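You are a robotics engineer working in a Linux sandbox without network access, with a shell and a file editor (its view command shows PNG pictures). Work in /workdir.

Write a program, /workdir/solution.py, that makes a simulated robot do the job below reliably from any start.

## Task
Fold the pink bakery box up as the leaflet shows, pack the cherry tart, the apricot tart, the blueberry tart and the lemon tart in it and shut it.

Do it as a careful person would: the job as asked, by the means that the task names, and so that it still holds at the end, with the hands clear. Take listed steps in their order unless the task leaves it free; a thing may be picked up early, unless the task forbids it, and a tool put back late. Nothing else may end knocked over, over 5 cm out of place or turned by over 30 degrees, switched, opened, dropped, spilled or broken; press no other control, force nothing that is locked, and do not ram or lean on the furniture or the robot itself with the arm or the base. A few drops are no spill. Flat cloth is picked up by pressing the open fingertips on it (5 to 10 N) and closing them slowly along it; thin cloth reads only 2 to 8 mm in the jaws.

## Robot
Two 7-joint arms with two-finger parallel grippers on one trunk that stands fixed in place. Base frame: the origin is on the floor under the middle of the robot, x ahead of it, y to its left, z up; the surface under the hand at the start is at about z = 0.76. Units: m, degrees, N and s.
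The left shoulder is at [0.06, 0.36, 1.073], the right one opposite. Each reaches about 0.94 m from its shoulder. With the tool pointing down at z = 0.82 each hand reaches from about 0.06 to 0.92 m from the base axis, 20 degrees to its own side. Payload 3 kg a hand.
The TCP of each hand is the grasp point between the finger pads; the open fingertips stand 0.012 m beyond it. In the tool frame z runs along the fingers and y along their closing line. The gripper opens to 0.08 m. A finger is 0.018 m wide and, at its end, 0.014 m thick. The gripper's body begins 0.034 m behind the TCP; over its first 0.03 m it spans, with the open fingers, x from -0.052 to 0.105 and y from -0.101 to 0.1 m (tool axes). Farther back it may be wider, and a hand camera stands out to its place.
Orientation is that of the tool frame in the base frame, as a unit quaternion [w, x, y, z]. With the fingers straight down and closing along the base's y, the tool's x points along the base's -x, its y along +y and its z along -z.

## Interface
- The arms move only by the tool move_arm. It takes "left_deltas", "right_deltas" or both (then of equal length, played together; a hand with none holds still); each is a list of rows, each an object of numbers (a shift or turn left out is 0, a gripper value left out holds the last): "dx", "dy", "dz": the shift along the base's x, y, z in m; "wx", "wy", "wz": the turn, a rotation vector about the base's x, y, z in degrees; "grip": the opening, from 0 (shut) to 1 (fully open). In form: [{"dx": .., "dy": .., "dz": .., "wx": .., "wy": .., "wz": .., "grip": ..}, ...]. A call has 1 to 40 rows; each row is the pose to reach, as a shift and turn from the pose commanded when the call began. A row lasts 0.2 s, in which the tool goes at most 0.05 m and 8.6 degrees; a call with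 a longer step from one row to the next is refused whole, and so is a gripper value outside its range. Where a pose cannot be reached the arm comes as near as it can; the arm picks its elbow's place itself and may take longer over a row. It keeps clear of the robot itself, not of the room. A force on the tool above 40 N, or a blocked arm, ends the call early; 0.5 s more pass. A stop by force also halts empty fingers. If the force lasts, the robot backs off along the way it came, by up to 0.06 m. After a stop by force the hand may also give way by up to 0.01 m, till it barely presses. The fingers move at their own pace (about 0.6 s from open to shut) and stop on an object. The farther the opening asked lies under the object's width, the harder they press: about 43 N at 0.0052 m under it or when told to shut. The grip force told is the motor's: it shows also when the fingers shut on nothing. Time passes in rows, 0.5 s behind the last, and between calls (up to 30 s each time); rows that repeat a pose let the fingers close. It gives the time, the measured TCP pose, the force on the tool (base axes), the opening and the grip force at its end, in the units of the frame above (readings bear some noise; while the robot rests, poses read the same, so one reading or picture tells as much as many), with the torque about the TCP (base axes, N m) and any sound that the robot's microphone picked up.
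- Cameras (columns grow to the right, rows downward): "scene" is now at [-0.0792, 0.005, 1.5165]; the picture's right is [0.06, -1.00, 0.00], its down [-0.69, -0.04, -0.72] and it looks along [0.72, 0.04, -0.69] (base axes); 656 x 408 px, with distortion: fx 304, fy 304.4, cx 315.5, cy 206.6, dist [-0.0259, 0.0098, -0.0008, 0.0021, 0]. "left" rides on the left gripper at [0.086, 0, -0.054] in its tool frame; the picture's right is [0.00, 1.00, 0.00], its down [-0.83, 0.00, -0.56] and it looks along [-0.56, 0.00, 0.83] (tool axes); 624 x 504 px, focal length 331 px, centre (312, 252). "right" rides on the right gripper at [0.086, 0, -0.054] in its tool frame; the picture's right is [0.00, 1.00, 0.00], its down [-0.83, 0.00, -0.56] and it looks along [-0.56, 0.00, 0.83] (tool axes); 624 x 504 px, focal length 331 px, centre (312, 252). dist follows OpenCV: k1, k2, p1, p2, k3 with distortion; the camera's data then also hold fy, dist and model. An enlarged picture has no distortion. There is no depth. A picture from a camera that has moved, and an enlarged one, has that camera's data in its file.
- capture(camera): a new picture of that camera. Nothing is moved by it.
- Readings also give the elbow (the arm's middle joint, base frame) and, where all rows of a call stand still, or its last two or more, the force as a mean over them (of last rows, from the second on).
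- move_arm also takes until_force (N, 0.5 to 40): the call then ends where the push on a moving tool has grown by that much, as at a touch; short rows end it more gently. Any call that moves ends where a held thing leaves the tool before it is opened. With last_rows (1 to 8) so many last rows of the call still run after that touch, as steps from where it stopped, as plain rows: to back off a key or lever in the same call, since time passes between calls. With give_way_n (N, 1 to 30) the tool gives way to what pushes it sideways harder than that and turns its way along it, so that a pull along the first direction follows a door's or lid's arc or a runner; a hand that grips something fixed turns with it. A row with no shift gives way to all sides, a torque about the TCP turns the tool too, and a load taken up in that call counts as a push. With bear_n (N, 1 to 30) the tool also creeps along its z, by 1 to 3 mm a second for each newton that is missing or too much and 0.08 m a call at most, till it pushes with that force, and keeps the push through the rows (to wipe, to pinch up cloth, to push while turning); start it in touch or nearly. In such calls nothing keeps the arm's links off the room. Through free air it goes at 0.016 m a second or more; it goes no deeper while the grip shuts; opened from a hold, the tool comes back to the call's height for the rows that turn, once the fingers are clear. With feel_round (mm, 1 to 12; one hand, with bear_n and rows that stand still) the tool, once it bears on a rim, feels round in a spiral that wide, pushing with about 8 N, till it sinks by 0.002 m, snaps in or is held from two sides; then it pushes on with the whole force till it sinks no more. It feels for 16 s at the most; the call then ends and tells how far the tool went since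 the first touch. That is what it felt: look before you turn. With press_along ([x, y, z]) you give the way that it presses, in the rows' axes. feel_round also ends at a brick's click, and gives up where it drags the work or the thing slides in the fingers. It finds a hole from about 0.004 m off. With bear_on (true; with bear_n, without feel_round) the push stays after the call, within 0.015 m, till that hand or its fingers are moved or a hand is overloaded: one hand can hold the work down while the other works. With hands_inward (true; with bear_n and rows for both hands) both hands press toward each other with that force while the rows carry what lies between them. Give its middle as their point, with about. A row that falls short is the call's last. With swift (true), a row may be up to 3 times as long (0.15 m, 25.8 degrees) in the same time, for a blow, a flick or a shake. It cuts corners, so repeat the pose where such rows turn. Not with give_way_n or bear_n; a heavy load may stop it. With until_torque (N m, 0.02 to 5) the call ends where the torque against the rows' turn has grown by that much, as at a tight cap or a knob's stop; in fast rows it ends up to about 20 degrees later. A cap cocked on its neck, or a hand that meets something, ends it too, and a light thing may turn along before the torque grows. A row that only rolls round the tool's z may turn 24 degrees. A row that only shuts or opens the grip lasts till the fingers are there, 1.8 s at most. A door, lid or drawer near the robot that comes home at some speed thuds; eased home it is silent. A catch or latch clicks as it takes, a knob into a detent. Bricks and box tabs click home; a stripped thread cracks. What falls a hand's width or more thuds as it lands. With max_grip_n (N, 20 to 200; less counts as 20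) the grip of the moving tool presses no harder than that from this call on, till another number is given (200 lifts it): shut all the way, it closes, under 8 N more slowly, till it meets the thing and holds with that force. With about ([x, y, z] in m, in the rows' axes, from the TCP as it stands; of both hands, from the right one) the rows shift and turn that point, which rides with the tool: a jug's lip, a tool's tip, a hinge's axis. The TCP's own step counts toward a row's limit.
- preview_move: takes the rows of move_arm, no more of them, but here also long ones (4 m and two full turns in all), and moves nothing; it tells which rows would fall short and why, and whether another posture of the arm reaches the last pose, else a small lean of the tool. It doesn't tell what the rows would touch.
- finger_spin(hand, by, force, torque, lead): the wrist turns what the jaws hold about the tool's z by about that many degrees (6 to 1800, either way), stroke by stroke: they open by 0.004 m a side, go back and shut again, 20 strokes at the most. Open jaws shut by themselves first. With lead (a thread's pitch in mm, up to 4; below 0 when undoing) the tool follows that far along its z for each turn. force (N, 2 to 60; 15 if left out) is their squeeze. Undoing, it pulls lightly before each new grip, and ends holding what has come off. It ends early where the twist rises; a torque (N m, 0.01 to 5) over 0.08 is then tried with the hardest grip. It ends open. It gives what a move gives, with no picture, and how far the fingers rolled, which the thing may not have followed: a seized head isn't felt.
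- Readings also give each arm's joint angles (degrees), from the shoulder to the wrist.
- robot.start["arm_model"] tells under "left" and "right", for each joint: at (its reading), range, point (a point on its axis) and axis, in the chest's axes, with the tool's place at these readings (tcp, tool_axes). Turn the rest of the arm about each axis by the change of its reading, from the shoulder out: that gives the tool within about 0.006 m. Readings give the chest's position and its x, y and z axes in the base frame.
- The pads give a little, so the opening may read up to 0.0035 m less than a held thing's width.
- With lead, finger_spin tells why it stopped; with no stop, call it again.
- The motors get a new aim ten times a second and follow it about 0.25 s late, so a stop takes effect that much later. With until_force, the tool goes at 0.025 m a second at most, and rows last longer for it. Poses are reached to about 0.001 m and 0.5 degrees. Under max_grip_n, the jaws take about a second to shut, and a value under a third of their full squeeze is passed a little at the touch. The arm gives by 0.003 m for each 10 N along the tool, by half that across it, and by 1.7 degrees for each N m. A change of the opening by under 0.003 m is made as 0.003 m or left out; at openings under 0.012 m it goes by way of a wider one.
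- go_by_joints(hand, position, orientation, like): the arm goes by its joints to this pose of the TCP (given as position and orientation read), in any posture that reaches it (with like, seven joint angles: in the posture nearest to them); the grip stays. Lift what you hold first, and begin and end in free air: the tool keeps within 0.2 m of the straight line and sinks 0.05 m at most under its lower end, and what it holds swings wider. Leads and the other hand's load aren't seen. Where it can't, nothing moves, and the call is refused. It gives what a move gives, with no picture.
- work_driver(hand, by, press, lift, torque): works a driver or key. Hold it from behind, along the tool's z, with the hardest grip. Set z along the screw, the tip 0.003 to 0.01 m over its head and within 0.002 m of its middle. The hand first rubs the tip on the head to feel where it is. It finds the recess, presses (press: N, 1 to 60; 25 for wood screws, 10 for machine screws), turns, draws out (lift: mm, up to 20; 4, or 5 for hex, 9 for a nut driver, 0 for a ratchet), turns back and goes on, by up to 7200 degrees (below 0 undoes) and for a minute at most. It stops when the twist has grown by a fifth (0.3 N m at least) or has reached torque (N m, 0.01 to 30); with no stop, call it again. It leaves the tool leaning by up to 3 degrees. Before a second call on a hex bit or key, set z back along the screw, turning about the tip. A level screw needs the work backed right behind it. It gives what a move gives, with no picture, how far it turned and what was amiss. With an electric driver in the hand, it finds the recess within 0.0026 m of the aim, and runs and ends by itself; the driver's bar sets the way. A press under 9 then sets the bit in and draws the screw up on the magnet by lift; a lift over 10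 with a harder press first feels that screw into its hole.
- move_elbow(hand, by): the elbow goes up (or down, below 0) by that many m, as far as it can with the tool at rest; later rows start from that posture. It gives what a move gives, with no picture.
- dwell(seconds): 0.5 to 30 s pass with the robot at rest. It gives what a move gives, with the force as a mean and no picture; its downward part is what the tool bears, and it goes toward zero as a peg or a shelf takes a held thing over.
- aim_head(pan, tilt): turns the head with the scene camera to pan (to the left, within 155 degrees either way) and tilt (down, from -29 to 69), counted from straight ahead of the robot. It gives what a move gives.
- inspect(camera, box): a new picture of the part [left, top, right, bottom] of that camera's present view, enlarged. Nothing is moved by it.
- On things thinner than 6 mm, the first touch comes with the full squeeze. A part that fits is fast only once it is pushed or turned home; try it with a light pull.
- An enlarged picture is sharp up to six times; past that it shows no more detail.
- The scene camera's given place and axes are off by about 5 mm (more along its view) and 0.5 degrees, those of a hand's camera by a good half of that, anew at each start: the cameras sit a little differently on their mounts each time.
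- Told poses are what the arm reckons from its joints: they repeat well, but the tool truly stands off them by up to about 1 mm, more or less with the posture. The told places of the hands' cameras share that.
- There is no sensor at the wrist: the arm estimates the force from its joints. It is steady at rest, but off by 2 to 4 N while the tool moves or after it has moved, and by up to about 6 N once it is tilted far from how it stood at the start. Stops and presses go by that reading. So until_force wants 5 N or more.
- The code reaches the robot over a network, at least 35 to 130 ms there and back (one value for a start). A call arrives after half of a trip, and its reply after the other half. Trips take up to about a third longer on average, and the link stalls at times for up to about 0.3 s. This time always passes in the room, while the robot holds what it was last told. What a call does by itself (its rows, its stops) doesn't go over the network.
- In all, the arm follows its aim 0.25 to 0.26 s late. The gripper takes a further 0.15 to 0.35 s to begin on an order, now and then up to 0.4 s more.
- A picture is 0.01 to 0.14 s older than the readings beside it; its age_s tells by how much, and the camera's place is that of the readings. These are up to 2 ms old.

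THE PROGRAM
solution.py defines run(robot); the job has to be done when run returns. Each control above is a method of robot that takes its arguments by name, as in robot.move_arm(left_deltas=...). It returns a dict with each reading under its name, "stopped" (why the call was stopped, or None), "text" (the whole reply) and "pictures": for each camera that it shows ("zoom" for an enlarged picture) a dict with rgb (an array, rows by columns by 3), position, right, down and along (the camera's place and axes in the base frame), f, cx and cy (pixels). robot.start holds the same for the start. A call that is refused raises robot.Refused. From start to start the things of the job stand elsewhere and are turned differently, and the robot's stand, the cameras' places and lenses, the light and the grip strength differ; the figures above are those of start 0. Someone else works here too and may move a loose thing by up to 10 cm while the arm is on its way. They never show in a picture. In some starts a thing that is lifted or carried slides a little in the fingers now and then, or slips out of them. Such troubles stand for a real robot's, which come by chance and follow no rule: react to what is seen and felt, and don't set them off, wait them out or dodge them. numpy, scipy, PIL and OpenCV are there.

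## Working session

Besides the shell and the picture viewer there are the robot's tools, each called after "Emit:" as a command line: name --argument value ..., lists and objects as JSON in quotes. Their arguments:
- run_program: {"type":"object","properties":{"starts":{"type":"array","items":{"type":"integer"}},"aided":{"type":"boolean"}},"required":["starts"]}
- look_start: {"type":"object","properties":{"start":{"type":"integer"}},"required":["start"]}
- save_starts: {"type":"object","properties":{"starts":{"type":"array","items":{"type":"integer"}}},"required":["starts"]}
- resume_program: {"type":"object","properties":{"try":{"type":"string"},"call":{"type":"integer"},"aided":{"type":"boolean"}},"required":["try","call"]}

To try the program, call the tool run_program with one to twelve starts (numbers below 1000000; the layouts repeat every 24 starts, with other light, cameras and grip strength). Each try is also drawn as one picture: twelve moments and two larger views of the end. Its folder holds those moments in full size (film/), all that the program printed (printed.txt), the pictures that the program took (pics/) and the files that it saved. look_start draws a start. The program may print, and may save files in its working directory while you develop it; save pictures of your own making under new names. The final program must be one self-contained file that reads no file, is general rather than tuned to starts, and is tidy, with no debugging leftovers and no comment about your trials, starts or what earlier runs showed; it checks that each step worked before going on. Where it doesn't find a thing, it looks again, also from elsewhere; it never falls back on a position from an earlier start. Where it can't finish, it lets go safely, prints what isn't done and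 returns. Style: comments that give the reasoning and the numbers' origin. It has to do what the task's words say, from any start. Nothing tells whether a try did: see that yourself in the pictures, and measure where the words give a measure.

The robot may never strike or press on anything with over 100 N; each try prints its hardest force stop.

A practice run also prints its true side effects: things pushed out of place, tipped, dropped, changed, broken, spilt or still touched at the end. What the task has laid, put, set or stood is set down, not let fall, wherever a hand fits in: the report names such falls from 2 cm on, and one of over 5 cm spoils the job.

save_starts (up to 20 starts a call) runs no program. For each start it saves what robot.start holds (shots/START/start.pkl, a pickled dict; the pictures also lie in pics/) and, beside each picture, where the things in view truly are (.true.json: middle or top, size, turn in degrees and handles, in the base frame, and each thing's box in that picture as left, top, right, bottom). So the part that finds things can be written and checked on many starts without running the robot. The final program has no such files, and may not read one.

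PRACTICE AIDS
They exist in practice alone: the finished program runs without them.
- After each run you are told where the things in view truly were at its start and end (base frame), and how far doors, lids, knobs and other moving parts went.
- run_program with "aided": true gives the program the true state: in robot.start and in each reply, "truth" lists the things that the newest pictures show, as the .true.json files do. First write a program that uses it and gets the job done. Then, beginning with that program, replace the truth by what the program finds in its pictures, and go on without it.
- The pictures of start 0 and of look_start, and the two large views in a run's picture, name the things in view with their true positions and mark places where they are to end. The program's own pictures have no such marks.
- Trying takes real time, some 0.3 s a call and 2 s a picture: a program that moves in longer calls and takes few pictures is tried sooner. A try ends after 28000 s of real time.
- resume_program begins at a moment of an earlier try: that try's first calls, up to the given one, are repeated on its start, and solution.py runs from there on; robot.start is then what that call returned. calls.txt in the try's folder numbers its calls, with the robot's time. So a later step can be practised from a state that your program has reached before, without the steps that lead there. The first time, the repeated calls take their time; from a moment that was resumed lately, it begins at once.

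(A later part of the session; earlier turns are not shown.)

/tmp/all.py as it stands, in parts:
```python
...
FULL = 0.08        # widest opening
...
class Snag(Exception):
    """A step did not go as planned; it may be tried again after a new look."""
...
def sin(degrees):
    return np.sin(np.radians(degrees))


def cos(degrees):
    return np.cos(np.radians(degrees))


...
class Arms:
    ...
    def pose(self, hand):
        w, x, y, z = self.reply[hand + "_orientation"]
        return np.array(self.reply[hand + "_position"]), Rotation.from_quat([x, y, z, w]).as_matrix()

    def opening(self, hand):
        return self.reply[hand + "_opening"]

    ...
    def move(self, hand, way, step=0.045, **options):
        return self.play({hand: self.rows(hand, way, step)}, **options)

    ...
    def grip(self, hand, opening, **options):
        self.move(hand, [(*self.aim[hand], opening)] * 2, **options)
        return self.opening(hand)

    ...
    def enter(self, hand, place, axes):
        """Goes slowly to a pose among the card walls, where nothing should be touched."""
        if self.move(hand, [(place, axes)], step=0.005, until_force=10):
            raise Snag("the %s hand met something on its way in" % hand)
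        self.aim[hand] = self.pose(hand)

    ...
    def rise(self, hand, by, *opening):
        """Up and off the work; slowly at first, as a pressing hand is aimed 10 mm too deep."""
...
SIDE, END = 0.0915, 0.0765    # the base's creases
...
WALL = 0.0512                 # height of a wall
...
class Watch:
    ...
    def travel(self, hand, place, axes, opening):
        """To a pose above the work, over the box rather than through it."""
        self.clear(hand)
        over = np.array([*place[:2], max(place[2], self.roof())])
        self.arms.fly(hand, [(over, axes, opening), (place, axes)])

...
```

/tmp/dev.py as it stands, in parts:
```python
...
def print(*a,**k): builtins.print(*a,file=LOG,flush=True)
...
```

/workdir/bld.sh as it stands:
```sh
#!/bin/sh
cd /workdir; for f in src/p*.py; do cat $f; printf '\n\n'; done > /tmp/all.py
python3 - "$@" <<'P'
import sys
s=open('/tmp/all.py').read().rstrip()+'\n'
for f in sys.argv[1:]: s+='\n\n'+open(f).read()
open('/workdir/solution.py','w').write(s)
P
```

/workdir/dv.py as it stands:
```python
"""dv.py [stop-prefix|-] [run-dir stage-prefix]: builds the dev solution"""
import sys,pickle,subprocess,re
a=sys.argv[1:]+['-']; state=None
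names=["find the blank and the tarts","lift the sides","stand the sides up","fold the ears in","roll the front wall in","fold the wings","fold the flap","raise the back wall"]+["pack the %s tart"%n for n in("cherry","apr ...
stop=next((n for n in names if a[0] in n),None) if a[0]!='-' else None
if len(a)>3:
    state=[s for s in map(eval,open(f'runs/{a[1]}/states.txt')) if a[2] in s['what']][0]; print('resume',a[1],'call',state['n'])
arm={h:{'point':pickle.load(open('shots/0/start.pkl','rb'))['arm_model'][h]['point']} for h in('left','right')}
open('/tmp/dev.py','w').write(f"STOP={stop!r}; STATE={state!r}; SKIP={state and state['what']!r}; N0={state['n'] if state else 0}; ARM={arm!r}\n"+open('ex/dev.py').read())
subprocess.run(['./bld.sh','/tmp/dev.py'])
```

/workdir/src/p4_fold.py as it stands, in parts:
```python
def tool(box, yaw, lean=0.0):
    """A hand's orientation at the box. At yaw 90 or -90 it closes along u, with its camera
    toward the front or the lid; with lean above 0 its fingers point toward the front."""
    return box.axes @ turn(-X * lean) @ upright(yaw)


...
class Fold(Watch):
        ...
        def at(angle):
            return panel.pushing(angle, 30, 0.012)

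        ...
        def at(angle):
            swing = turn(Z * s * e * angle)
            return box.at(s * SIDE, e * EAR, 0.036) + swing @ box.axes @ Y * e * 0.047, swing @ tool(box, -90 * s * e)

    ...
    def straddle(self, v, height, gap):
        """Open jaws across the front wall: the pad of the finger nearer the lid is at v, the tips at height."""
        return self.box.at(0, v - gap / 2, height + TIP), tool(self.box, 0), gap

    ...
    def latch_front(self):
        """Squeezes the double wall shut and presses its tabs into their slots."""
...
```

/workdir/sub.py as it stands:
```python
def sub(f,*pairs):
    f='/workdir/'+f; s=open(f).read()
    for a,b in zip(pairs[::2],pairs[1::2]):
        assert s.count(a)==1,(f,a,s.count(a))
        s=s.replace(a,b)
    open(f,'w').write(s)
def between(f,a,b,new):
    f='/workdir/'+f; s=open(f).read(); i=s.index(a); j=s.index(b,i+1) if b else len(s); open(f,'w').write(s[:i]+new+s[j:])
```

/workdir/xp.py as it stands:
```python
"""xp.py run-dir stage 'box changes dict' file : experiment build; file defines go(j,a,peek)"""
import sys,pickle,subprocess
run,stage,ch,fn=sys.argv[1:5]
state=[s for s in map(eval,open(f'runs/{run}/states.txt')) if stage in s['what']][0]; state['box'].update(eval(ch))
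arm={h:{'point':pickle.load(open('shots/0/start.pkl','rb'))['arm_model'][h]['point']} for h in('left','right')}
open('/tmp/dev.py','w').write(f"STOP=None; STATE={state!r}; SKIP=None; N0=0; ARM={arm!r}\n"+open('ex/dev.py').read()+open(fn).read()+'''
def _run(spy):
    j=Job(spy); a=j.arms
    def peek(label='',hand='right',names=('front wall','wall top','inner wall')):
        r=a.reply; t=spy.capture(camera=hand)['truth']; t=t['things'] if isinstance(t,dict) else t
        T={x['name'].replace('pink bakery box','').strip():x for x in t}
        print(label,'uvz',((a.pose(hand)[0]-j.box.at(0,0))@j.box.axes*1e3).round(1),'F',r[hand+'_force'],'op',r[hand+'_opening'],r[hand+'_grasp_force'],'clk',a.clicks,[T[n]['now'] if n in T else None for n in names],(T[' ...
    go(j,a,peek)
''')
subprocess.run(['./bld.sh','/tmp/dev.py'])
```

```bash
cd /workdir && python3 - <<'E'
from sub import *
f='src/p4_fold.py'
between(f,'''        first = 0
        if self.box["inner"] >= 90:''','''        # The jaws lag behind''','''        first = 0
        if self.box["inner"] >= 90:
            # It has been in and sprung out again. Wide jaws come down on both sides and stand it up.
            front, slope = self.box["front"], self.box["front"] + self.box["inner"]
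            middle = -END - WALL * cos(front) - 0.028 * cos(slope)
            place, axes, _ = self.straddle(middle + FULL / 2, WALL * sin(front) - 0.012, FULL)
            self.travel("right", place + Z * 0.06, axes, FULL)
            self.arms.enter("right", place, axes)
            self.arms.move("right", [self.straddle(FULL - 0.0785, 0.041, FULL)], step=0.003)
            self.arms.move("right", [self.straddle(v, 0.041, v + 0.0785) for v in np.linspace(0, -0.039, 10)])
            first = 24
''')
between(f,'    def latch_front(self):',"    # The lid's wings",'''    def latch_front(self):
        """Squeezes the double wall shut and presses its tabs into their slots."""
        arms = self.arms
        axes = tool(self.box, 0)

        def squeeze(height, **options):
            place = self.box.at(0, -0.0785 + arms.opening("right") / 2, height)
            arms.move("right", [(place, axes, 0.0)], **options)

        def press(opening, rows, grip):
            arms.move("right", [(*arms.aim["right"], opening)] * rows, bear_n=25, press_along=[0, 0, -1], max_grip_n=grip)
            arms.pressing["right"] = 25

        # The tabs are 2 mm too long to pass over the base, so the hand rises till they do.
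        for height in np.arange(0.032, 0.046, 0.0015):
            squeeze(height, max_grip_n=45)
            if arms.opening("right") < 0.0115:
                break
        # Closed up, the two walls and the ears between them measure 10 mm.
        if not 0.007 < arms.opening("right") < 0.0115:
            raise Snag("the inner wall did not close up")
        squeeze(height - 0.003)
        # Under a light grip the outer pad slips while the inner one takes its wall down into the slots.
        # Then the jaws slide down till the palm presses the tabs home.
        clicks = arms.clicks
        for _ in range(2):
            press(0.0, 8, 20)
            press(0.013, 12, 200)
            if arms.clicks >= clicks + 2:
                break
            press(0.0, 8, 45)

''')
E
python3 dv.py - 056_start0 "front"
```

```text
resume 056_start0 call 135
```

Emit:
resume_program --try "056_start0" --call 135 --aided true

```text
start 0: the program ran to its end; ended at 1009 s after 376 calls; force stops 2, the hardest at 40 N; side effects: none; picture: runs/058_start0/film.png
truly, at the start (base frame, m): pink bakery box middle [0.686, -0.222, 0.761], turned 2.0 degrees; cherry tart middle [0.727, 0.36, 0.774], turned -85.0 degrees; pink bakery box inside top [0.686, -0.22, 0.763], turned 2.0 degrees; apricot tart middle [0.734, 0.272, 0.774], turned -62.0 degrees; blueberry tart middle [0.655, 0.354, 0.774], turned -39.0 degrees; lemon tart middle [0.662, 0.267, 0.774], turned -16.0 degrees; measure button middle [0.657, 0.497, 0.789], slid to -0.0 (shut 0.0, open 0.003); tin tart tray middle [0.695, 0.313, 0.766], turned -85.0 degrees; laser measure middle [0.675, 0.5, 0.773], turned 8.0 degrees; pink bakery box left back ear middle [0.566, -0.124, 0.761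], turned to 0.0 degrees (shut 90.0, open 0.0); pink bakery box left side middle [0.569, -0.226, 0.761], turned to -0.0 degrees (shut 90.0, open 0.0); pink bakery box left lid wing middle [0.573, -0.023, 0.761], turned to 0.0 degrees (shut 90.0, open 0.0); pink bakery box back wall middle [0.683, -0.12, 0.761], turned to -0.0 degrees (shut 90.0, open 0.0); pink bakery box lid middle [0.679, -0.023, 0.761], turned to 0.0 degrees (shut 90.0, open 0.0); pink bakery box left front ear middle [0.573, -0.329, 0.761], turned to -0.0 degrees (shut 90.0, open 0.0); pink bakery box lid flap middle [0.676, 0.07, 0.761], turned to 0.0 degrees (shut 90.0, open 0.0)
truly, at the end (base frame, m): pink bakery box middle [0.671, -0.066, 0.761], turned 180.0 degrees; cherry tart middle [0.708, -0.098, 0.773], turned -125.0 degrees; pink bakery box inside top [0.671, -0.067, 0.763], turned 180.0 degrees; apricot tart middle [0.637, -0.036, 0.773], turned -102.0 degrees; blueberry tart middle [0.642, -0.101, 0.773], turned -61.0 degrees; lemon tart middle [0.711, -0.037, 0.773], turned -19.0 degrees; pink bakery box right back ear middle [0.608, -0.139, 0.787], turned to 89.5 degrees (shut 90.0, open 0.0); laser measure middle [0.675, 0.5, 0.773], turned 8.0 degrees; tin tart tray middle [0.695, 0.313, 0.766], turned -85.0 degrees; pink bakery box back wall middle [0.671, -0.143, 0.787], turned to 87.5 degrees (shut 90.0, open 0.0); pink bakery box right lid wing middle [0.586, -0.069, 0.794], turned to 94.3 degrees (shut 90.0, open 0.0); pink bakery box right side middle [0.58, -0.065, 0.787], turned to 90.3 degrees (shut 90.0, open 0.0); pink bakery box lid middle [0.671, -0.073, 0.813], turned to 91.7 degrees (shut 90.0, open 0.0); pink bakery box left back ear middle [0.734, -0.139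, 0.787], turned to 89.4 degrees (shut 90.0, open 0.0); pink bakery box wall top middle [0.671, 0.008, 0.813], turned to 88.6 degrees (shut 90.0, open 0.0); pink bakery box left lid wing middle [0.757, -0.07, 0.794], turned to 94.0 degrees (shut 90.0, open 0.0)
truly, parts that move: measure button slides from 0 (shut) to 3 (open) mm: -0 at the start, -0 to -0 on the way, -0 at the end; pink bakery box left back ear turns from 90 (shut) to 0 (open) degrees: 0 at the start, -26.3 to 147.7 on the way, 89.4 at the end; pink bakery box left side turns from 90 (shut) to 0 (open) degrees: -0 at the start, -0 to 91.5 on the way, 89.3 at the end; pink bakery box left lid wing turns from 90 (shut) to 0 (open) degrees: 0 at the start, -1.1 to 160.6 on the way, 94 at the end; pink bakery box back wall turns from 90 (shut) to 0 (open) degrees: -0 at the start, -0.5 to 90.5 on the way, 87.5 at the end; pink bakery box lid turns from 90 (shut) to 0 (open) degrees: 0 at the start, -1 to 91.7 on the way, 91.7 at the end; pink bakery box left front ear turns from 90 (shut) to 0 (open) degrees: -0 at the start, -26 to 149.2 on the way, 89.6 at the end; pink bakery box lid flap turns from 90 (shut) to 0 (open) degrees: 0 at the start, 0 to 123.7 on the way, 87.9 at the end
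```

```bash
cd /workdir && cut -c1-260 runs/058_start0/log.txt
```

```text
== roll the front wall in call 135 t 0
 look 137 (0.661 -0.224 1.9) s0.90 err 1.1 -1.2 -0.1 tilt 0 
 look 143 (0.664 -0.224 2.0) s0.90 err 1.5 -1.2 -0.0 tilt 0 
  edge 5.2 148
 look 156 (0.664 -0.222 1.9) s0.91 err 1.2 0.5 -0.1 tilt 0 *front=-0/0 inner=9
  >> 159 r touch_edge<_t<stand_front<fold_front<_a ['stopped in row 1 (right hand): the force on the tool passed its limit at 40 N (the readings are from after the stop); the commande']
Trying to roll the front wall in: stopped in row 1 (right hand): the force on the tool passed its limit at 40 N (the readings are from after the stop).
 look 166 (0.664 -0.223 1.9) s0.89 err 1.1 -0.4 -0.1 tilt 0 *front=0/0 inner=7/4
 look 168 (0.664 -0.223 1.9) s0.91 err 1.3 -0.2 -0.1 tilt 0 
 look 174 (0.667 -0.223 2.3) s0.91 err 0.8 -0.6 0.3 tilt 0 
  edge -1.2 179
 look 187 (0.668 -0.222 2.3) s0.91 err 1.9 0.2 0.3 tilt 0 *front=2/-0 inner=26
  >> 190 r touch_edge<_t<stand_front<fold_front<_a ['stopped in row 1 (right hand): the force on the tool passed its limit at 40 N (the readings are from after the stop); the commande']
Trying to roll the front wall in: stopped in row 1 (right hand): the force on the tool passed its limit at 40 N (the readings are from after the stop).
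 look 197 (0.668 -0.222 2.3) s0.89 err 1.8 0.1 0.3 tilt 0 *front=2/0 inner=24/24
 look 199 (0.668 -0.222 2.3) s0.90 err 2.1 -0.3 0.3 tilt 0 
 look 205 (0.671 -0.222 2.6) s0.92 err 1.6 0.1 0.6 tilt 0 
  edge 4.0 210
  >> 226 r press<latch_front<fold_front<_a ['heard: click, click']
 look 231 (0.672 -0.221 2.4) s0.95 err 1.6 -0.4 0.4 tilt 0 *front=88/89 inner=180/179
== fold the wings call 233 t 472
 look 241 (0.622 -0.246 0.1) s0.99 err 1.6 0.4 0.1 tilt 0 
 look 243 (0.621 -0.246 -0.0) s0.99 err 1.5 0.1 -0.0 tilt 0 
 look 249 (0.622 -0.247 0.1) s0.95 err 2.0 -0.8 0.1 tilt 0 
  edge -2.1 257
  edge -1.7 265
 look 277 (0.621 -0.247 -0.2) s0.93 err 2.1 -0.4 -0.2 tilt 0 *rlw=95/95
  edge -1.3 282
  edge -3.1 288
 look 300 (0.627 -0.248 0.4) s0.92 err 2.5 -1.7 0.4 tilt 0 *llw=94/94
== fold the flap call 302 t 610
 look 304 (0.625 -0.246 0.5) s0.98 err 1.6 0.4 0.5 tilt 0 
 look 310 (0.626 -0.245 0.5) s0.76 err 1.6 -0.0 0.5 tilt 0 
  edge 0.5 316
  edge -1.8 324
 look 335 (0.627 -0.246 0.7) s0.98 err 2.2 0.0 -0.3 tilt 0 *flap=31
 look 345 (0.628 -0.247 0.7) s0.96 err 1.8 -1.4 -0.3 tilt 0 *flap=71
== raise the back wall call 346 t 694
 look 355 (0.667 -0.068 -179.6) s0.93 err 1.6 0.2 0.4 tilt 0 
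 look 361 (0.669 -0.068 -179.6) s0.93 err 1.9 0.3 0.4 tilt 0 
 look 370 (0.670 -0.067 -179.3) s0.94 err 1.1 -0.3 -0.3 tilt 0 *back=12/15 lid=3
 look 382 (0.670 -0.065 -179.4) s0.90 err 1.2 1.9 0.6 tilt 0 *back=36 lid=11/5
== pack the cherry tart call 382 t 788
  >> 390 l grip<pack<_a ['stopped in row 2 (left hand): the held thing left the tool; the commanded pose is now the measured one']
 look 395 (0.670 -0.066 -179.3) s0.95 err 0.8 0.8 0.7 tilt 0 back=37/41 lid=10/5 flap=68/71
== pack the apricot tart call 404 t 835
  >> 411 l grip<pack<_a ['stopped in row 2 (left hand): the held thing left the tool; the commanded pose is now the measured one']
== pack the blueberry tart call 420 t 861
  >> 427 l grip<pack<_a ['stopped in row 2 (left hand): the held thing left the tool; the commanded pose is now the measured one']
  >> 449 l grip<pack<_a ['stopped in row 2 (left hand): the held thing left the tool; the commanded pose is now the measured one']
== pack the lemon tart call 458 t 918
  >> 465 l grip<pack<_a ['stopped in row 1 (left hand): the held thing left the tool; the commanded pose is now the measured one']
== shut the lid call 475 t 946
 look 478 (0.672 -0.065 -179.8) s0.90 err 1.4 2.4 0.2 tilt 0 *back=36/41 lid=11/5
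 look 484 (0.673 -0.067 -179.9) s0.94 err 1.8 -0.1 0.1 tilt 0 flap=68/71
 look 510 (0.673 -0.064 -180.1) s0.98 err 1.6 1.9 -0.1 tilt 0 *back=86/88 lid=93/92 lbe=85/89
END t 1008.9 calls 511
```

```bash
cd /workdir; awk '($1>=144 && $1<=149)||($1>=157 && $1<=159)||($1>=188 && $1<=190)||($1>=206 && $1<=211)||($1>=383 && $1<=457)' runs/058_start0/trace.txt | sed 's/<_a//; s/<fold_front//; s/<_t</</' | cut -c1-130
```

```text
144 327.2 r fly<travel<pry_front 7 [0.6711, -0.4295, 0.8228] [-0.2, -1.4, 2.4] 0.0 33.2 q7 -8
145 328.4 r fly<touch_edge<pry_front 3 [0.67, -0.429, 0.7796] [-0.5, 0.6, 4.7] 0.0 33.2 q7 -7
146 329.4 r touch_edge<pry_front 1 [0.6707, -0.4288, 0.7718] [0.0, 0.0, 6.3] 0.0 33.6 q7 -7
147 330.9 r shift<feel<touch_edge<pry_front 11 [0.6706, -0.4272, 0.7717] [1.3, 2.5, 5.9] 0.0 33.4 q7 -7
148 331.8 r shift<touch_edge<pry_front 1 [0.6704, -0.4265, 0.7718] [1.1, -4.1, 7.2] 0.0 33.7 q7 -6
149 334.9 r pry_front 12 [0.6712, -0.4139, 0.7892] [4.2, -8.3, 3.0] 0.0 32.8 q7 4
157 349.9 r fly<travel<stand_front 7 [0.6718, -0.4458, 0.8332] [2.1, 0.9, 3.1] 0.036 0.1 q7 -10
158 351.1 r fly<touch_edge<stand_front 3 [0.6716, -0.4448, 0.7803] [1.1, 1.1, 5.0] 0.036 0.1 q7 -11
159 352.4 r touch_edge<stand_front 1 [0.6722, -0.4459, 0.7719] [1.6, 1.5, 3.0] 0.036 0.2 q7 -11
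188 401.4 r fly<travel<stand_front 7 [0.6775, -0.4399, 0.8419] [0.7, 0.8, 3.5] 0.036 0.0 q7 -12
189 402.6 r fly<touch_edge<stand_front 3 [0.6762, -0.439, 0.7803] [0.3, 2.5, 4.3] 0.036 0.0 q7 -12
190 403.8 r touch_edge<stand_front 1 [0.6765, -0.4399, 0.7719] [1.8, 3.5, 5.2] 0.0358 0.1 q7 -12
206 428.2 r fly<travel<stand_front 7 [0.6804, -0.4405, 0.8413] [-0.2, 2.9, 3.2] 0.036 0.1 q7 -12
207 429.5 r fly<touch_edge<stand_front 3 [0.6809, -0.4405, 0.7798] [1.6, -0.7, 5.6] 0.036 0.1 q7 -12
208 430.5 r touch_edge<stand_front 1 [0.6806, -0.4404, 0.7719] [2.1, -1.3, 6.4] 0.036 0.0 q7 -11
209 432.3 r shift<feel<touch_edge<stand_front 11 [0.6808, -0.437, 0.7718] [2.4, -1.2, 3.7] 0.0356 0.1 q7 -11
210 433.2 r shift<touch_edge<stand_front 1 [0.6806, -0.4365, 0.7723] [2.9, -5.6, 5.6] 0.0353 0.1 q7 -11
211 441.8 r stand_front 40 [0.6737, -0.2981, 0.8532] [0.0, -1.9, 3.5] 0.0356 0.1 q7 3
383 791.1 r fly<travel<park<spot<pack 11 [0.5, -0.5151, 1.0194] [-0.3, 1.5, 3.0] 0.0 33.5 q7 -77
384 794.9 l fly<view<view<spot<pack 15 [0.7564, 0.3555, 1.0068] [0.1, -0.2, 1.0] 0.0 33.6 q7 -1
386 797.8 l fly<pack 9 [0.7283, 0.3603, 0.8708] [0.3, -0.2, 1.9] 0.0605 0.1 q7 -53
388 799.2 l fly<pack 2 [0.7282, 0.3586, 0.811] [0.9, 1.0, 1.1] 0.0605 0.0 q7 -52
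389 801.0 l enter<pack 6 [0.7281, 0.3598, 0.7852] [-0.4, 0.3, 1.2] 0.0605 0.1 q7 -53
390 802.2 l grip<pack 2 [0.7278, 0.3603, 0.7848] [0.5, -0.1, 0.9] 0.0434 1.1 q7 -53
391 808.0 l pack 22 [0.706, -0.0985, 0.8447] [-0.5, 0.3, -0.5] 0.0443 4.9 q7 -51
393 812.7 l pack 19 [0.7289, 0.36, 0.8452] [1.6, -0.9, 0.8] 0.0443 3.9 q7 -53
394 815.3 r fly<view<view<look<_l<pack 10 [0.7015, -0.2145, 1.0471] [-2.6, 0.1, 4.8] 0.0 33.2 q7 12
396 818.4 r fly<travel<park<pack 11 [0.4995, -0.5164, 1.0198] [1.6, 0.3, 4.0] 0.0 34.0 q7 -78
397 823.0 l pack 19 [0.7056, -0.0991, 0.8438] [0.0, 0.1, 0.1] 0.0443 4.5 q7 -51
398 824.5 l pack 4 [0.7056, -0.099, 0.7974] [-0.2, 0.0, 2.3] 0.0443 4.1 q7 -51
399 826.0 l pack 4 [0.7055, -0.0993, 0.7855] [-0.2, 0.6, 2.0] 0.0443 3.5 q7 -51
400 828.2 l grip<pack 2 [0.7055, -0.0993, 0.7853] [-0.2, 0.8, 2.2] 0.0553 0.0 q7 -51
401 830.2 l rise<pack 6 [0.705, -0.0995, 0.8747] [-0.7, 0.6, 0.2] 0.0553 0.0 q7 -51
402 832.2 l rise<clear<view<spot<pack 7 [0.7051, -0.0995, 0.9947] [0.0, 0.2, 1.3] 0.0553 0.1 q7 -51
403 835.4 l fly<view<view<spot<pack 13 [0.6613, -0.0496, 1.007] [0.8, -0.7, 0.9] 0.0 33.4 q7 32
405 838.1 l fly<view<view<spot<pack 8 [0.7654, 0.2735, 1.007] [0.7, -0.5, 1.9] 0.0 33.6 q7 6
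407 840.7 l fly<pack 8 [0.7358, 0.273, 0.8704] [0.2, 0.2, 1.7] 0.0601 0.1 q7 -40
409 842.1 l fly<pack 2 [0.7348, 0.2723, 0.8106] [-0.6, -0.6, 2.5] 0.0601 0.0 q7 -40
410 844.1 l enter<pack 6 [0.7352, 0.2722, 0.785] [1.2, 0.1, 2.4] 0.0601 0.1 q7 -40
411 845.2 l grip<pack 2 [0.7353, 0.2724, 0.7852] [1.4, 0.0, 2.5] 0.0432 4.7 q7 -40
412 849.2 l pack 17 [0.635, -0.0383, 0.8432] [0.7, 0.7, 1.3] 0.0434 5.8 q7 -47
414 850.9 l pack 4 [0.6349, -0.0392, 0.7961] [0.8, -0.3, 1.3] 0.0434 5.7 q7 -46
415 852.3 l pack 4 [0.635, -0.0388, 0.7845] [0.7, -0.3, 1.9] 0.0434 6.2 q7 -46
416 853.8 l grip<pack 2 [0.635, -0.0387, 0.7845] [0.9, -0.2, 2.2] 0.0553 0.0 q7 -46
417 855.6 l rise<pack 6 [0.635, -0.0388, 0.8742] [1.1, -0.3, 1.1] 0.0553 0.0 q7 -47
418 857.7 l rise<clear<view<spot<pack 7 [0.6346, -0.0384, 0.9949] [1.4, 0.2, 0.6] 0.0553 0.2 q7 -49
419 860.9 l fly<view<view<spot<pack 13 [0.6655, -0.0392, 1.0074] [0.2, -1.2, 0.9] 0.0 32.9 q7 32
421 863.7 l fly<view<view<spot<pack 9 [0.6867, 0.354, 1.0068] [0.8, -1.7, 1.4] 0.0 33.3 q7 -1
423 867.3 l fly<pack 13 [0.6567, 0.3543, 0.8708] [-1.2, -0.1, 1.4] 0.0603 0.1 q7 -85
425 868.6 l fly<pack 2 [0.6563, 0.3542, 0.8107] [-0.3, 0.6, 1.6] 0.0603 0.0 q7 -86
426 870.5 l enter<pack 6 [0.6562, 0.3537, 0.7855] [0.5, 0.2, 1.3] 0.0603 0.0 q7 -85
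427 871.7 l grip<pack 2 [0.6566, 0.3536, 0.7846] [0.6, 1.1, 1.6] 0.0391 15.2 q7 -85
428 877.0 l pack 22 [0.6377, -0.102, 0.8435] [1.4, 0.1, 0.9] 0.0448 0.1 q7 -45
430 878.6 l pack 4 [0.6379, -0.1024, 0.797] [-0.3, -0.4, 2.4] 0.0448 0.1 q7 -45
431 880.0 l pack 4 [0.6382, -0.1026, 0.7848] [0.3, 0.3, 2.1] 0.0448 0.1 q7 -45
432 881.4 l grip<pack 2 [0.6381, -0.1025, 0.7847] [0.6, 0.5, 2.0] 0.0547 0.1 q7 -45
433 883.2 l rise<pack 6 [0.6381, -0.1027, 0.8747] [-0.3, 0.7, 1.4] 0.0547 0.1 q7 -45
434 885.3 l rise<clear<view<spot<pack 7 [0.6381, -0.1024, 0.991] [0.3, -1.2, 1.4] 0.0547 0.1 q7 -46
435 888.5 l fly<view<view<spot<pack 13 [0.6407, -0.0809, 1.0066] [-0.1, 0.1, 1.3] 0.0 32.9 q7 35
437 889.8 l fly<view<view<spot<pack 1 [0.6543, -0.0626, 1.0072] [0.0, 0.0, -0.2] 0.0 33.1 q7 33
439 891.1 l fly<view<view<spot<pack 1 [0.6655, -0.043, 1.0061] [1.1, -0.7, 3.3] 0.0 33.0 q7 31
441 892.9 l fly<view<view<spot<pack 4 [0.6682, 0.0976, 1.0073] [1.7, -0.5, 0.7] 0.0 33.1 q7 20
443 895.5 l fly<view<view<spot<pack 4 [0.6486, 0.2467, 1.0063] [0.2, -0.2, 1.5] 0.0 33.3 q7 8
445 898.1 l fly<pack 4 [0.6178, 0.2467, 0.8709] [0.3, 0.6, 1.9] 0.0605 0.1 q7 0
447 899.4 l fly<pack 2 [0.6208, 0.2468, 0.8102] [0.5, 0.6, 2.2] 0.0605 0.1 q7 -1
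448 901.1 l enter<pack 5 [0.6219, 0.2455, 0.786] [0.0, -0.6, 1.1] 0.0605 0.1 q7 -1
449 902.7 l grip<pack 2 [0.6218, 0.2455, 0.7855] [-0.2, -0.4, 1.2] 0.0452 2.4 q7 -1
450 906.7 l pack 17 [0.6388, -0.1023, 0.8445] [-0.7, -0.4, 0.3] 0.0452 2.2 q7 -44
452 908.4 l pack 4 [0.6382, -0.1023, 0.7973] [0.5, 0.0, 1.5] 0.0452 2.9 q7 -44
453 909.8 l pack 4 [0.6389, -0.1032, 0.7864] [1.1, -1.5, 5.5] 0.0452 2.5 q7 -44
454 911.1 l grip<pack 2 [0.6386, -0.1027, 0.7844] [-0.7, 0.4, 0.8] 0.0551 0.0 q7 -44
455 912.9 l rise<pack 6 [0.6387, -0.1024, 0.875] [0.2, 0.9, 1.0] 0.0551 0.0 q7 -44
456 915.0 l rise<clear<view<spot<pack 7 [0.6383, -0.1027, 0.9924] [0.5, -1.0, 0.1] 0.0551 0.1 q7 -46
457 918.2 l fly<view<view<spot<pack 13 [0.6413, -0.081, 1.0065] [0.0, 0.0, 2.1] 0.0 33.1 q7 36
```

View /workdir/runs/058_start0/film.png

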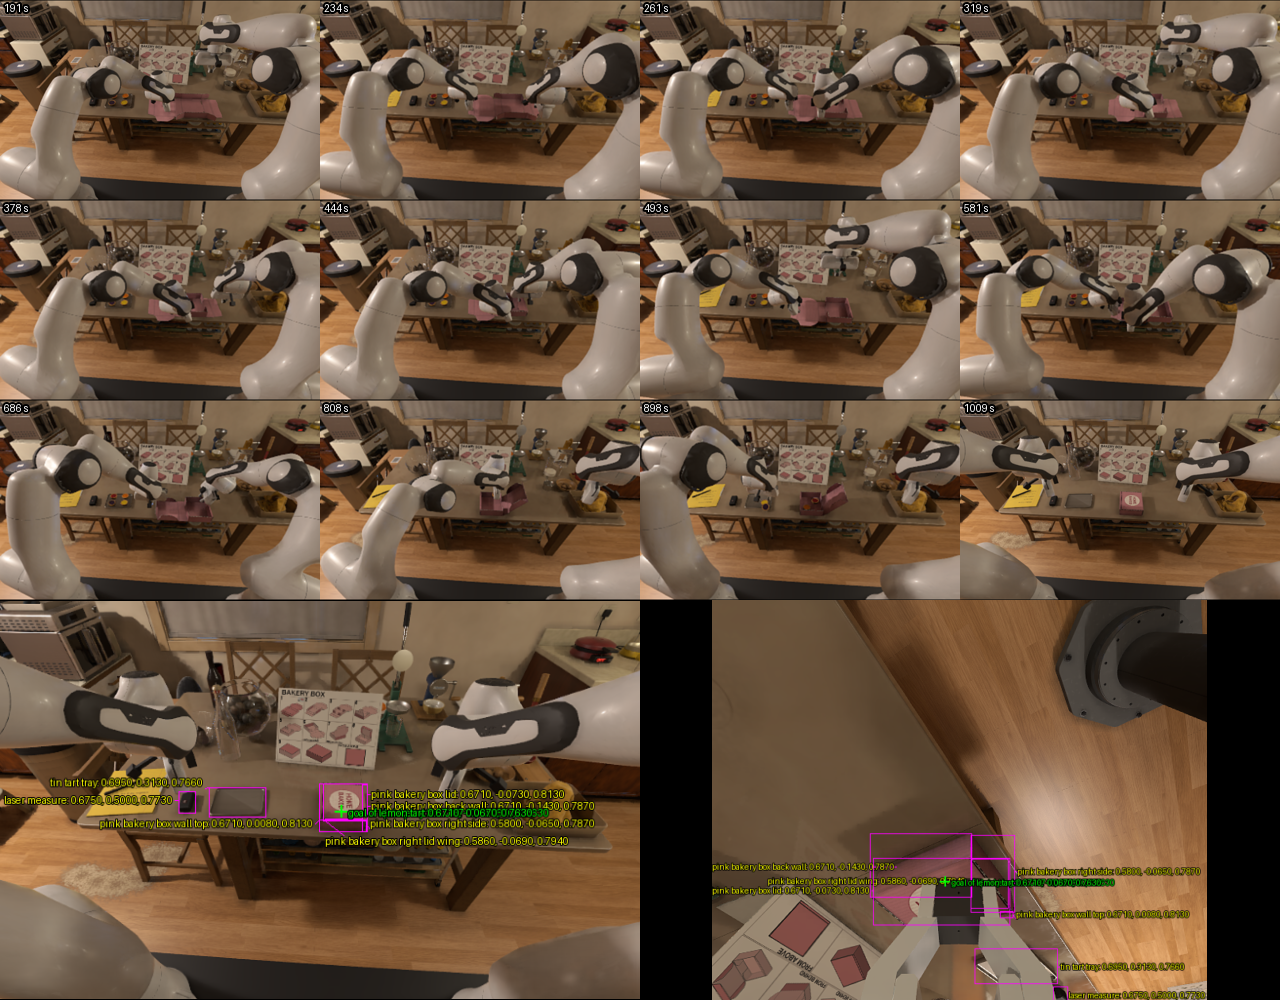

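```bash
cd /workdir && cat > ex/x2.py <<'E'
def go(j,a,peek):
    h='left'
    def g(o,n=1):
        t=j.robot.t; a.move(h,[(*a.aim[h],o)]*n); r=a.reply; s='%.4f -> %.4f %.1fN dt %.1f'%(o,r[h+'_opening'],r[h+'_grasp_force'],j.robot.t-t)
        r=j.robot.dwell(seconds=0.5); print(s,'| %.4f %.1f'%(r[h+'_opening'],r[h+'_grasp_force']))
    for o in(.054,.051,.048,.052,.047,.051,.046,.05,.045,.049,.044,.06): g(o)
    print('up'); a.rise(h,0.05)
    for o in(.045,.06,.045,.06,.045,.06,.05,.046,.05,.046): g(o,2)
    print('down'); a.grip(h,.06); a.enter(h,a.aim[h][0]-Z*0.054,a.aim[h][1]); print(a.pose(h)[0])
    for o in(.054,.051,.048,.052,.047,.051,.046,.05,.045,.06): g(o)
E
python3 xp.py 058_start0 cherry "{}" ex/x2.py
```

```text
(no output)
```

Emit:
resume_program --try "058_start0" --call 426

```text
start 0: the program ran to its end; ended at 955 s after 67 calls; force stops 2, the hardest at 40 N; side effects: none; picture: runs/059_start0/film.png
truly, at the start (base frame, m): pink bakery box middle [0.686, -0.222, 0.761], turned 2.0 degrees; cherry tart middle [0.727, 0.36, 0.774], turned -85.0 degrees; pink bakery box inside top [0.686, -0.22, 0.763], turned 2.0 degrees; apricot tart middle [0.734, 0.272, 0.774], turned -62.0 degrees; blueberry tart middle [0.655, 0.354, 0.774], turned -39.0 degrees; lemon tart middle [0.662, 0.267, 0.774], turned -16.0 degrees; measure button middle [0.657, 0.497, 0.789], slid to -0.0 (shut 0.0, open 0.003); tin tart tray middle [0.695, 0.313, 0.766], turned -85.0 degrees; laser measure middle [0.675, 0.5, 0.773], turned 8.0 degrees; pink bakery box left back ear middle [0.566, -0.124, 0.761], turned to 0.0 degrees (shut 90.0, open 0.0); pink bakery box left side middle [0.569, -0.226, 0.761], turned to -0.0 degrees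 (shut 90.0, open 0.0); pink bakery box left lid wing middle [0.573, -0.023, 0.761], turned to 0.0 degrees (shut 90.0, open 0.0); pink bakery box back wall middle [0.683, -0.12, 0.761], turned to -0.0 degrees (shut 90.0, open 0.0); pink bakery box lid middle [0.679, -0.023, 0.761], turned to 0.0 degrees (shut 90.0, open 0.0); pink bakery box left front ear middle [0.573, -0.329, 0.761], turned to -0.0 degrees (shut 90.0, open 0.0); pink bakery box lid flap middle [0.676, 0.07, 0.761], turned to 0.0 degrees (shut 90.0, open 0.0)
truly, at the end (base frame, m): pink bakery box middle [0.669, -0.067, 0.761], turned -180.0 degrees; cherry tart middle [0.706, -0.099, 0.773], turned -124.0 degrees; pink bakery box inside top [0.669, -0.069, 0.763], turned -180.0 degrees; apricot tart middle [0.635, -0.038, 0.773], turned -101.0 degrees; blueberry tart middle [0.657, 0.354, 0.774], turned -38.0 degrees; lemon tart middle [0.665, 0.267, 0.774], turned -17.0 degrees; tin tart tray middle [0.7, 0.313, 0.766], turned -86.0 degrees; laser measure middle [0.675, 0.5, 0.773], turned 8.0 degrees; pink bakery box lid flap middle [0.671, -0.271, 0.917], turned to 71.3 degrees (shut 90.0, open 0.0); glass water bottle middle [0.985, 0.415, 0.912], turned 20.0 degrees; pink bakery box front wall middle [0.668, 0.01, 0.787], turned to 89.4 degrees (shut 90.0, open 0.0); pink bakery box right lid wing middle [0.585, -0.22, 0.863], turned to 94.3 degrees (shut 90.0, open 0.0); pink bakery box wall top middle [0.668, 0.006, 0.813], turned to 88.5 degrees (shut 90.0, open 0.0); pink bakery box inner wall middle [0.668, 0.002, 0.788], turned to 90.7 degrees (shut 90.0, open 0.0); pink bakery box right front ear middle [0.606, 0.006, 0.787], turned to 89.6 degrees (shut 90.0, open 0.0); pink bakery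 box left front ear middle [0.731, 0.007, 0.787], turned to 89.6 degrees (shut 90.0, open 0.0)
truly, parts that move: measure button slides from 0 (shut) to 3 (open) mm: -0 at the start, -0 to -0 on the way, -0 at the end; pink bakery box left back ear turns from 90 (shut) to 0 (open) degrees: 0 at the start, 0 to 86.9 on the way, 86.9 at the end; pink bakery box left side turns from 90 (shut) to 0 (open) degrees: -0 at the start, -0 to 91.5 on the way, 89.4 at the end; pink bakery box left lid wing turns from 90 (shut) to 0 (open) degrees: 0 at the start, -1.1 to 160.6 on the way, 94 at the end; pink bakery box back wall turns from 90 (shut) to 0 (open) degrees: -0 at the start, -0.2 to 41.3 on the way, 41.3 at the end; pink bakery box lid turns from 90 (shut) to 0 (open) degrees: 0 at the start, -1 to 17.3 on the way, 5.1 at the end; pink bakery box left front ear turns from 90 (shut) to 0 (open) degrees: -0 at the start, -0 to 90.1 on the way, 89.6 at the end; pink bakery box lid flap turns from 90 (shut) to 0 (open) degrees: 0 at the start, 0 to 123.7 on the way, 71.3 at the end
```

```bash
cd /workdir && cut -c1-160 runs/059_start0/log.txt; sed -n '425,428p' runs/058_start0/calls.txt | cut -c1-200
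```

```text
0.0540 -> 0.0544 0.2N dt 871.5 | 0.0544 0.1
0.0510 -> 0.0513 0.0N dt 1.3 | 0.0513 0.1
0.0480 -> 0.0461 1.9N dt 1.4 | 0.0491 0.0
0.0520 -> 0.0517 0.2N dt 1.3 | 0.0517 0.1
  >> 9 l g<go<_run_code<_run_module_as_main ['stopped in row 1 (left hand): the held thing left the tool; the commanded pose is now the measured one']
0.0470 -> 0.0470 1.3N dt 1.3 | 0.0470 1.2
0.0510 -> 0.0509 0.0N dt 1.3 | 0.0509 0.1
  >> 13 l g<go<_run_code<_run_module_as_main ['stopped in row 1 (left hand): the held thing left the tool; the commanded pose is now the measured one']
0.0460 -> 0.0394 14.5N dt 1.4 | 0.0464 1.5
0.0500 -> 0.0506 0.0N dt 1.4 | 0.0506 0.0
0.0450 -> 0.0450 2.0N dt 1.1 | 0.0450 2.4
0.0490 -> 0.0490 0.1N dt 1.4 | 0.0490 0.2
  >> 21 l g<go<_run_code<_run_module_as_main ['stopped in row 1 (left hand): the held thing left the tool; the commanded pose is now the measured one']
0.0440 -> 0.0421 3.1N dt 1.1 | 0.0427 4.8
0.0600 -> 0.0598 0.2N dt 1.1 | 0.0598 0.1
up
0.0450 -> 0.0446 0.0N dt 1.5 | 0.0446 0.0
0.0600 -> 0.0598 0.1N dt 1.4 | 0.0598 0.0
0.0450 -> 0.0446 0.0N dt 1.5 | 0.0446 0.0
0.0600 -> 0.0598 0.0N dt 1.5 | 0.0598 0.0
0.0450 -> 0.0446 0.1N dt 1.2 | 0.0446 0.1
0.0600 -> 0.0598 0.1N dt 1.4 | 0.0598 0.0
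0.0500 -> 0.0497 0.0N dt 1.7 | 0.0497 0.1
0.0460 -> 0.0457 0.0N dt 1.5 | 0.0457 0.1
0.0500 -> 0.0497 0.0N dt 1.3 | 0.0497 0.1
0.0460 -> 0.0457 0.1N dt 1.0 | 0.0457 0.0
down
[0.657  0.3538 0.7839]
0.0540 -> 0.0538 0.0N dt 1.2 | 0.0538 0.0
0.0510 -> 0.0509 0.1N dt 1.4 | 0.0509 0.1
0.0480 -> 0.0481 1.1N dt 1.4 | 0.0481 0.7
0.0520 -> 0.0520 0.0N dt 1.9 | 0.0520 0.0
  >> 56 l g<go<_run_code<_run_module_as_main ['stopped in row 1 (left hand): the held thing left the tool; the commanded pose is now the measured one']
0.0470 -> 0.0461 1.5N dt 1.6 | 0.0461 1.6
0.0510 -> 0.0509 0.1N dt 1.3 | 0.0509 0.1
  >> 60 l g<go<_run_code<_run_module_as_main ['stopped in row 1 (left hand): the held thing left the tool; the commanded pose is now the measured one']
0.0460 -> 0.0454 1.4N dt 1.3 | 0.0454 2.5
0.0500 -> 0.0502 0.1N dt 1.0 | 0.0502 0.1
  >> 64 l g<go<_run_code<_run_module_as_main ['stopped in row 1 (left hand): the held thing left the tool; the commanded pose is now the measured one']
0.0450 -> 0.0389 15.4N dt 1.3 | 0.0455 3.8
0.0600 -> 0.0603 0.1N dt 0.9 | 0.0603 0.1
END t 955.1 calls 67
425 868.6 s move_arm
426 870.5 s move_arm
427 871.7 s move_arm
428 877.0 s move_arm
```

```bash
cd /workdir && cat > ex/x2.py <<'E'
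def go(j,a,peek):
    h='left'
    def g(o,n=1):
        a.move(h,[(*a.aim[h],o)]*n); r=a.reply; s='%.4f -> %.4f %.1fN'%(o,r[h+'_opening'],r[h+'_grasp_force'])
        for k in range(3):
            r=j.robot.dwell(seconds=0.5); s+=' | %.4f %.1f'%(r[h+'_opening'],r[h+'_grasp_force'])
        print(s)
    def tr():
        t=j.robot.capture(camera=h)['truth']; t=t['things'] if isinstance(t,dict) else t
        print([{k:v for k,v in x.items() if k not in('box','name')} for x in t if 'blueb' in x['name']])
    tr()
    g(.045,8); g(.055); g(.045,8); g(.055); g(.045); g(.042); g(.039); g(.055); tr(); g(.045); g(.035); g(.031); g(.055); g(.045); g(.06); tr()
E
python3 xp.py 058_start0 cherry "{}" ex/x2.py
```

```text
(no output)
```

Emit:
resume_program --try "058_start0" --call 426 --aided true

```text
start 0: the program ran to its end; ended at 941 s after 61 calls; force stops 0; side effects: blueberry tart broken; picture: runs/060_start0/film.png
truly, at the start (base frame, m): pink bakery box middle [0.686, -0.222, 0.761], turned 2.0 degrees; cherry tart middle [0.727, 0.36, 0.774], turned -85.0 degrees; pink bakery box inside top [0.686, -0.22, 0.763], turned 2.0 degrees; apricot tart middle [0.734, 0.272, 0.774], turned -62.0 degrees; blueberry tart middle [0.655, 0.354, 0.774], turned -39.0 degrees; lemon tart middle [0.662, 0.267, 0.774], turned -16.0 degrees; measure button middle [0.657, 0.497, 0.789], slid to -0.0 (shut 0.0, open 0.003); tin tart tray middle [0.695, 0.313, 0.766], turned -85.0 degrees; laser measure middle [0.675, 0.5, 0.773], turned 8.0 degrees; pink bakery box left back ear middle [0.566, -0.124, 0.761], turned to 0.0 degrees (shut 90.0, open 0.0); pink bakery box left side middle [0.569, -0.226, 0.761], turned to -0.0 degrees (shut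 90.0, open 0.0); pink bakery box left lid wing middle [0.573, -0.023, 0.761], turned to 0.0 degrees (shut 90.0, open 0.0); pink bakery box back wall middle [0.683, -0.12, 0.761], turned to -0.0 degrees (shut 90.0, open 0.0); pink bakery box lid middle [0.679, -0.023, 0.761], turned to 0.0 degrees (shut 90.0, open 0.0); pink bakery box left front ear middle [0.573, -0.329, 0.761], turned to -0.0 degrees (shut 90.0, open 0.0); pink bakery box lid flap middle [0.676, 0.07, 0.761], turned to 0.0 degrees (shut 90.0, open 0.0)
truly, at the end (base frame, m): pink bakery box middle [0.669, -0.067, 0.761], turned -180.0 degrees; cherry tart middle [0.706, -0.099, 0.773], turned -124.0 degrees; pink bakery box inside top [0.669, -0.069, 0.763], turned -180.0 degrees; apricot tart middle [0.635, -0.038, 0.773], turned -101.0 degrees; blueberry tart middle [0.657, 0.355, 0.774], turned -40.0 degrees; lemon tart middle [0.662, 0.267, 0.774], turned -16.0 degrees; tin tart tray middle [0.695, 0.313, 0.766], turned -85.0 degrees; laser measure middle [0.675, 0.5, 0.773], turned 8.0 degrees; pink bakery box lid flap middle [0.671, -0.271, 0.917], turned to 71.3 degrees (shut 90.0, open 0.0); glass water bottle middle [0.985, 0.415, 0.912], turned 20.0 degrees; pink bakery box front wall middle [0.668, 0.01, 0.787], turned to 89.4 degrees (shut 90.0, open 0.0); pink bakery box right lid wing middle [0.585, -0.22, 0.863], turned to 94.3 degrees (shut 90.0, open 0.0); pink bakery box wall top middle [0.668, 0.006, 0.813], turned to 88.5 degrees (shut 90.0, open 0.0); pink bakery box inner wall middle [0.668, 0.002, 0.788], turned to 90.7 degrees (shut 90.0, open 0.0); pink bakery box lid middle [0.67, -0.232, 0.847], turned to 5.1 degrees (shut 90.0, open 0.0); yellow legal pad middle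 [0.732, 0.745, 0.763], turned 8.0 degrees
truly, parts that move: measure button slides from 0 (shut) to 3 (open) mm: -0 at the start, -0 to -0 on the way, -0 at the end; pink bakery box left back ear turns from 90 (shut) to 0 (open) degrees: 0 at the start, 0 to 0 on the way, 0 at the end; pink bakery box left side turns from 90 (shut) to 0 (open) degrees: -0 at the start, -0 to -0 on the way, -0 at the end; pink bakery box left lid wing turns from 90 (shut) to 0 (open) degrees: 0 at the start, 0 to 0 on the way, 0 at the end; pink bakery box back wall turns from 90 (shut) to 0 (open) degrees: -0 at the start, -0 to -0 on the way, -0 at the end; pink bakery box lid turns from 90 (shut) to 0 (open) degrees: 0 at the start, 0 to 5.1 on the way, 5.1 at the end; pink bakery box left front ear turns from 90 (shut) to 0 (open) degrees: -0 at the start, -0 to -0 on the way, -0 at the end; pink bakery box lid flap turns from 90 (shut) to 0 (open) degrees: 0 at the start, 0 to 71.3 on the way, 71.3 at the end
```

```bash
cd /workdir && cut -c1-250 runs/060_start0/log.txt | sed "s/g<go.*stopped/stopped/; s/; the comm.*//"
```

```text
[{'centre': [0.655, 0.354, 0.774], 'size': [0.05, 0.049, 0.02], 'yaw': -39.0, 'tilt': 0, 'foot_top_z': [0.764, 0.784]}]
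  >> 2 l stopped in row 3 (left hand): the held thing left the tool
0.0450 -> 0.0452 1.5N | 0.0454 1.2 | 0.0454 1.8 | 0.0454 1.4
0.0550 -> 0.0553 0.1N | 0.0553 0.0 | 0.0553 0.0 | 0.0553 0.0
  >> 11 l stopped in row 2 (left hand): the held thing left the tool
0.0450 -> 0.0454 1.8N | 0.0454 1.7 | 0.0454 1.5 | 0.0454 1.4
0.0550 -> 0.0554 0.0N | 0.0554 0.1 | 0.0554 0.0 | 0.0554 0.0
  >> 20 l stopped in row 1 (left hand): the held thing left the tool
0.0450 -> 0.0385 13.9N | 0.0455 3.8 | 0.0448 0.8 | 0.0452 1.6
  >> 24 l stopped in row 1 (left hand): the held thing left the tool
0.0420 -> 0.0407 6.8N | 0.0407 6.7 | 0.0407 7.4 | 0.0407 7.1
0.0390 -> 0.0398 8.5N | 0.0398 8.7 | 0.0398 9.0 | 0.0398 8.5
0.0550 -> 0.0547 0.0N | 0.0547 0.1 | 0.0547 0.0 | 0.0547 0.0
[{'centre': [0.656, 0.355, 0.774], 'size': [0.05, 0.049, 0.02], 'yaw': -39.0, 'tilt': 0, 'foot_top_z': [0.764, 0.784]}]
  >> 37 l stopped in row 1 (left hand): the held thing left the tool
0.0450 -> 0.0441 2.9N | 0.0441 3.2 | 0.0441 2.5 | 0.0441 2.7
0.0350 -> 0.0373 19.3N | 0.0367 13.1 | 0.0367 13.4 | 0.0367 12.7
0.0310 -> 0.0335 11.6N | 0.0326 13.8 | 0.0328 13.7 | 0.0328 14.1
0.0550 -> 0.0547 0.1N | 0.0547 0.1 | 0.0547 0.1 | 0.0547 0.0
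0.0450 -> 0.0446 0.0N | 0.0446 0.1 | 0.0446 0.1 | 0.0446 0.1
0.0600 -> 0.0598 0.0N | 0.0598 0.0 | 0.0598 0.3 | 0.0598 0.1
[{'centre': [0.657, 0.355, 0.774], 'size': [0.05, 0.049, 0.02], 'yaw': -40.0, 'tilt': 0, 'foot_top_z': [0.764, 0.784]}]
END t 940.4 calls 61
```

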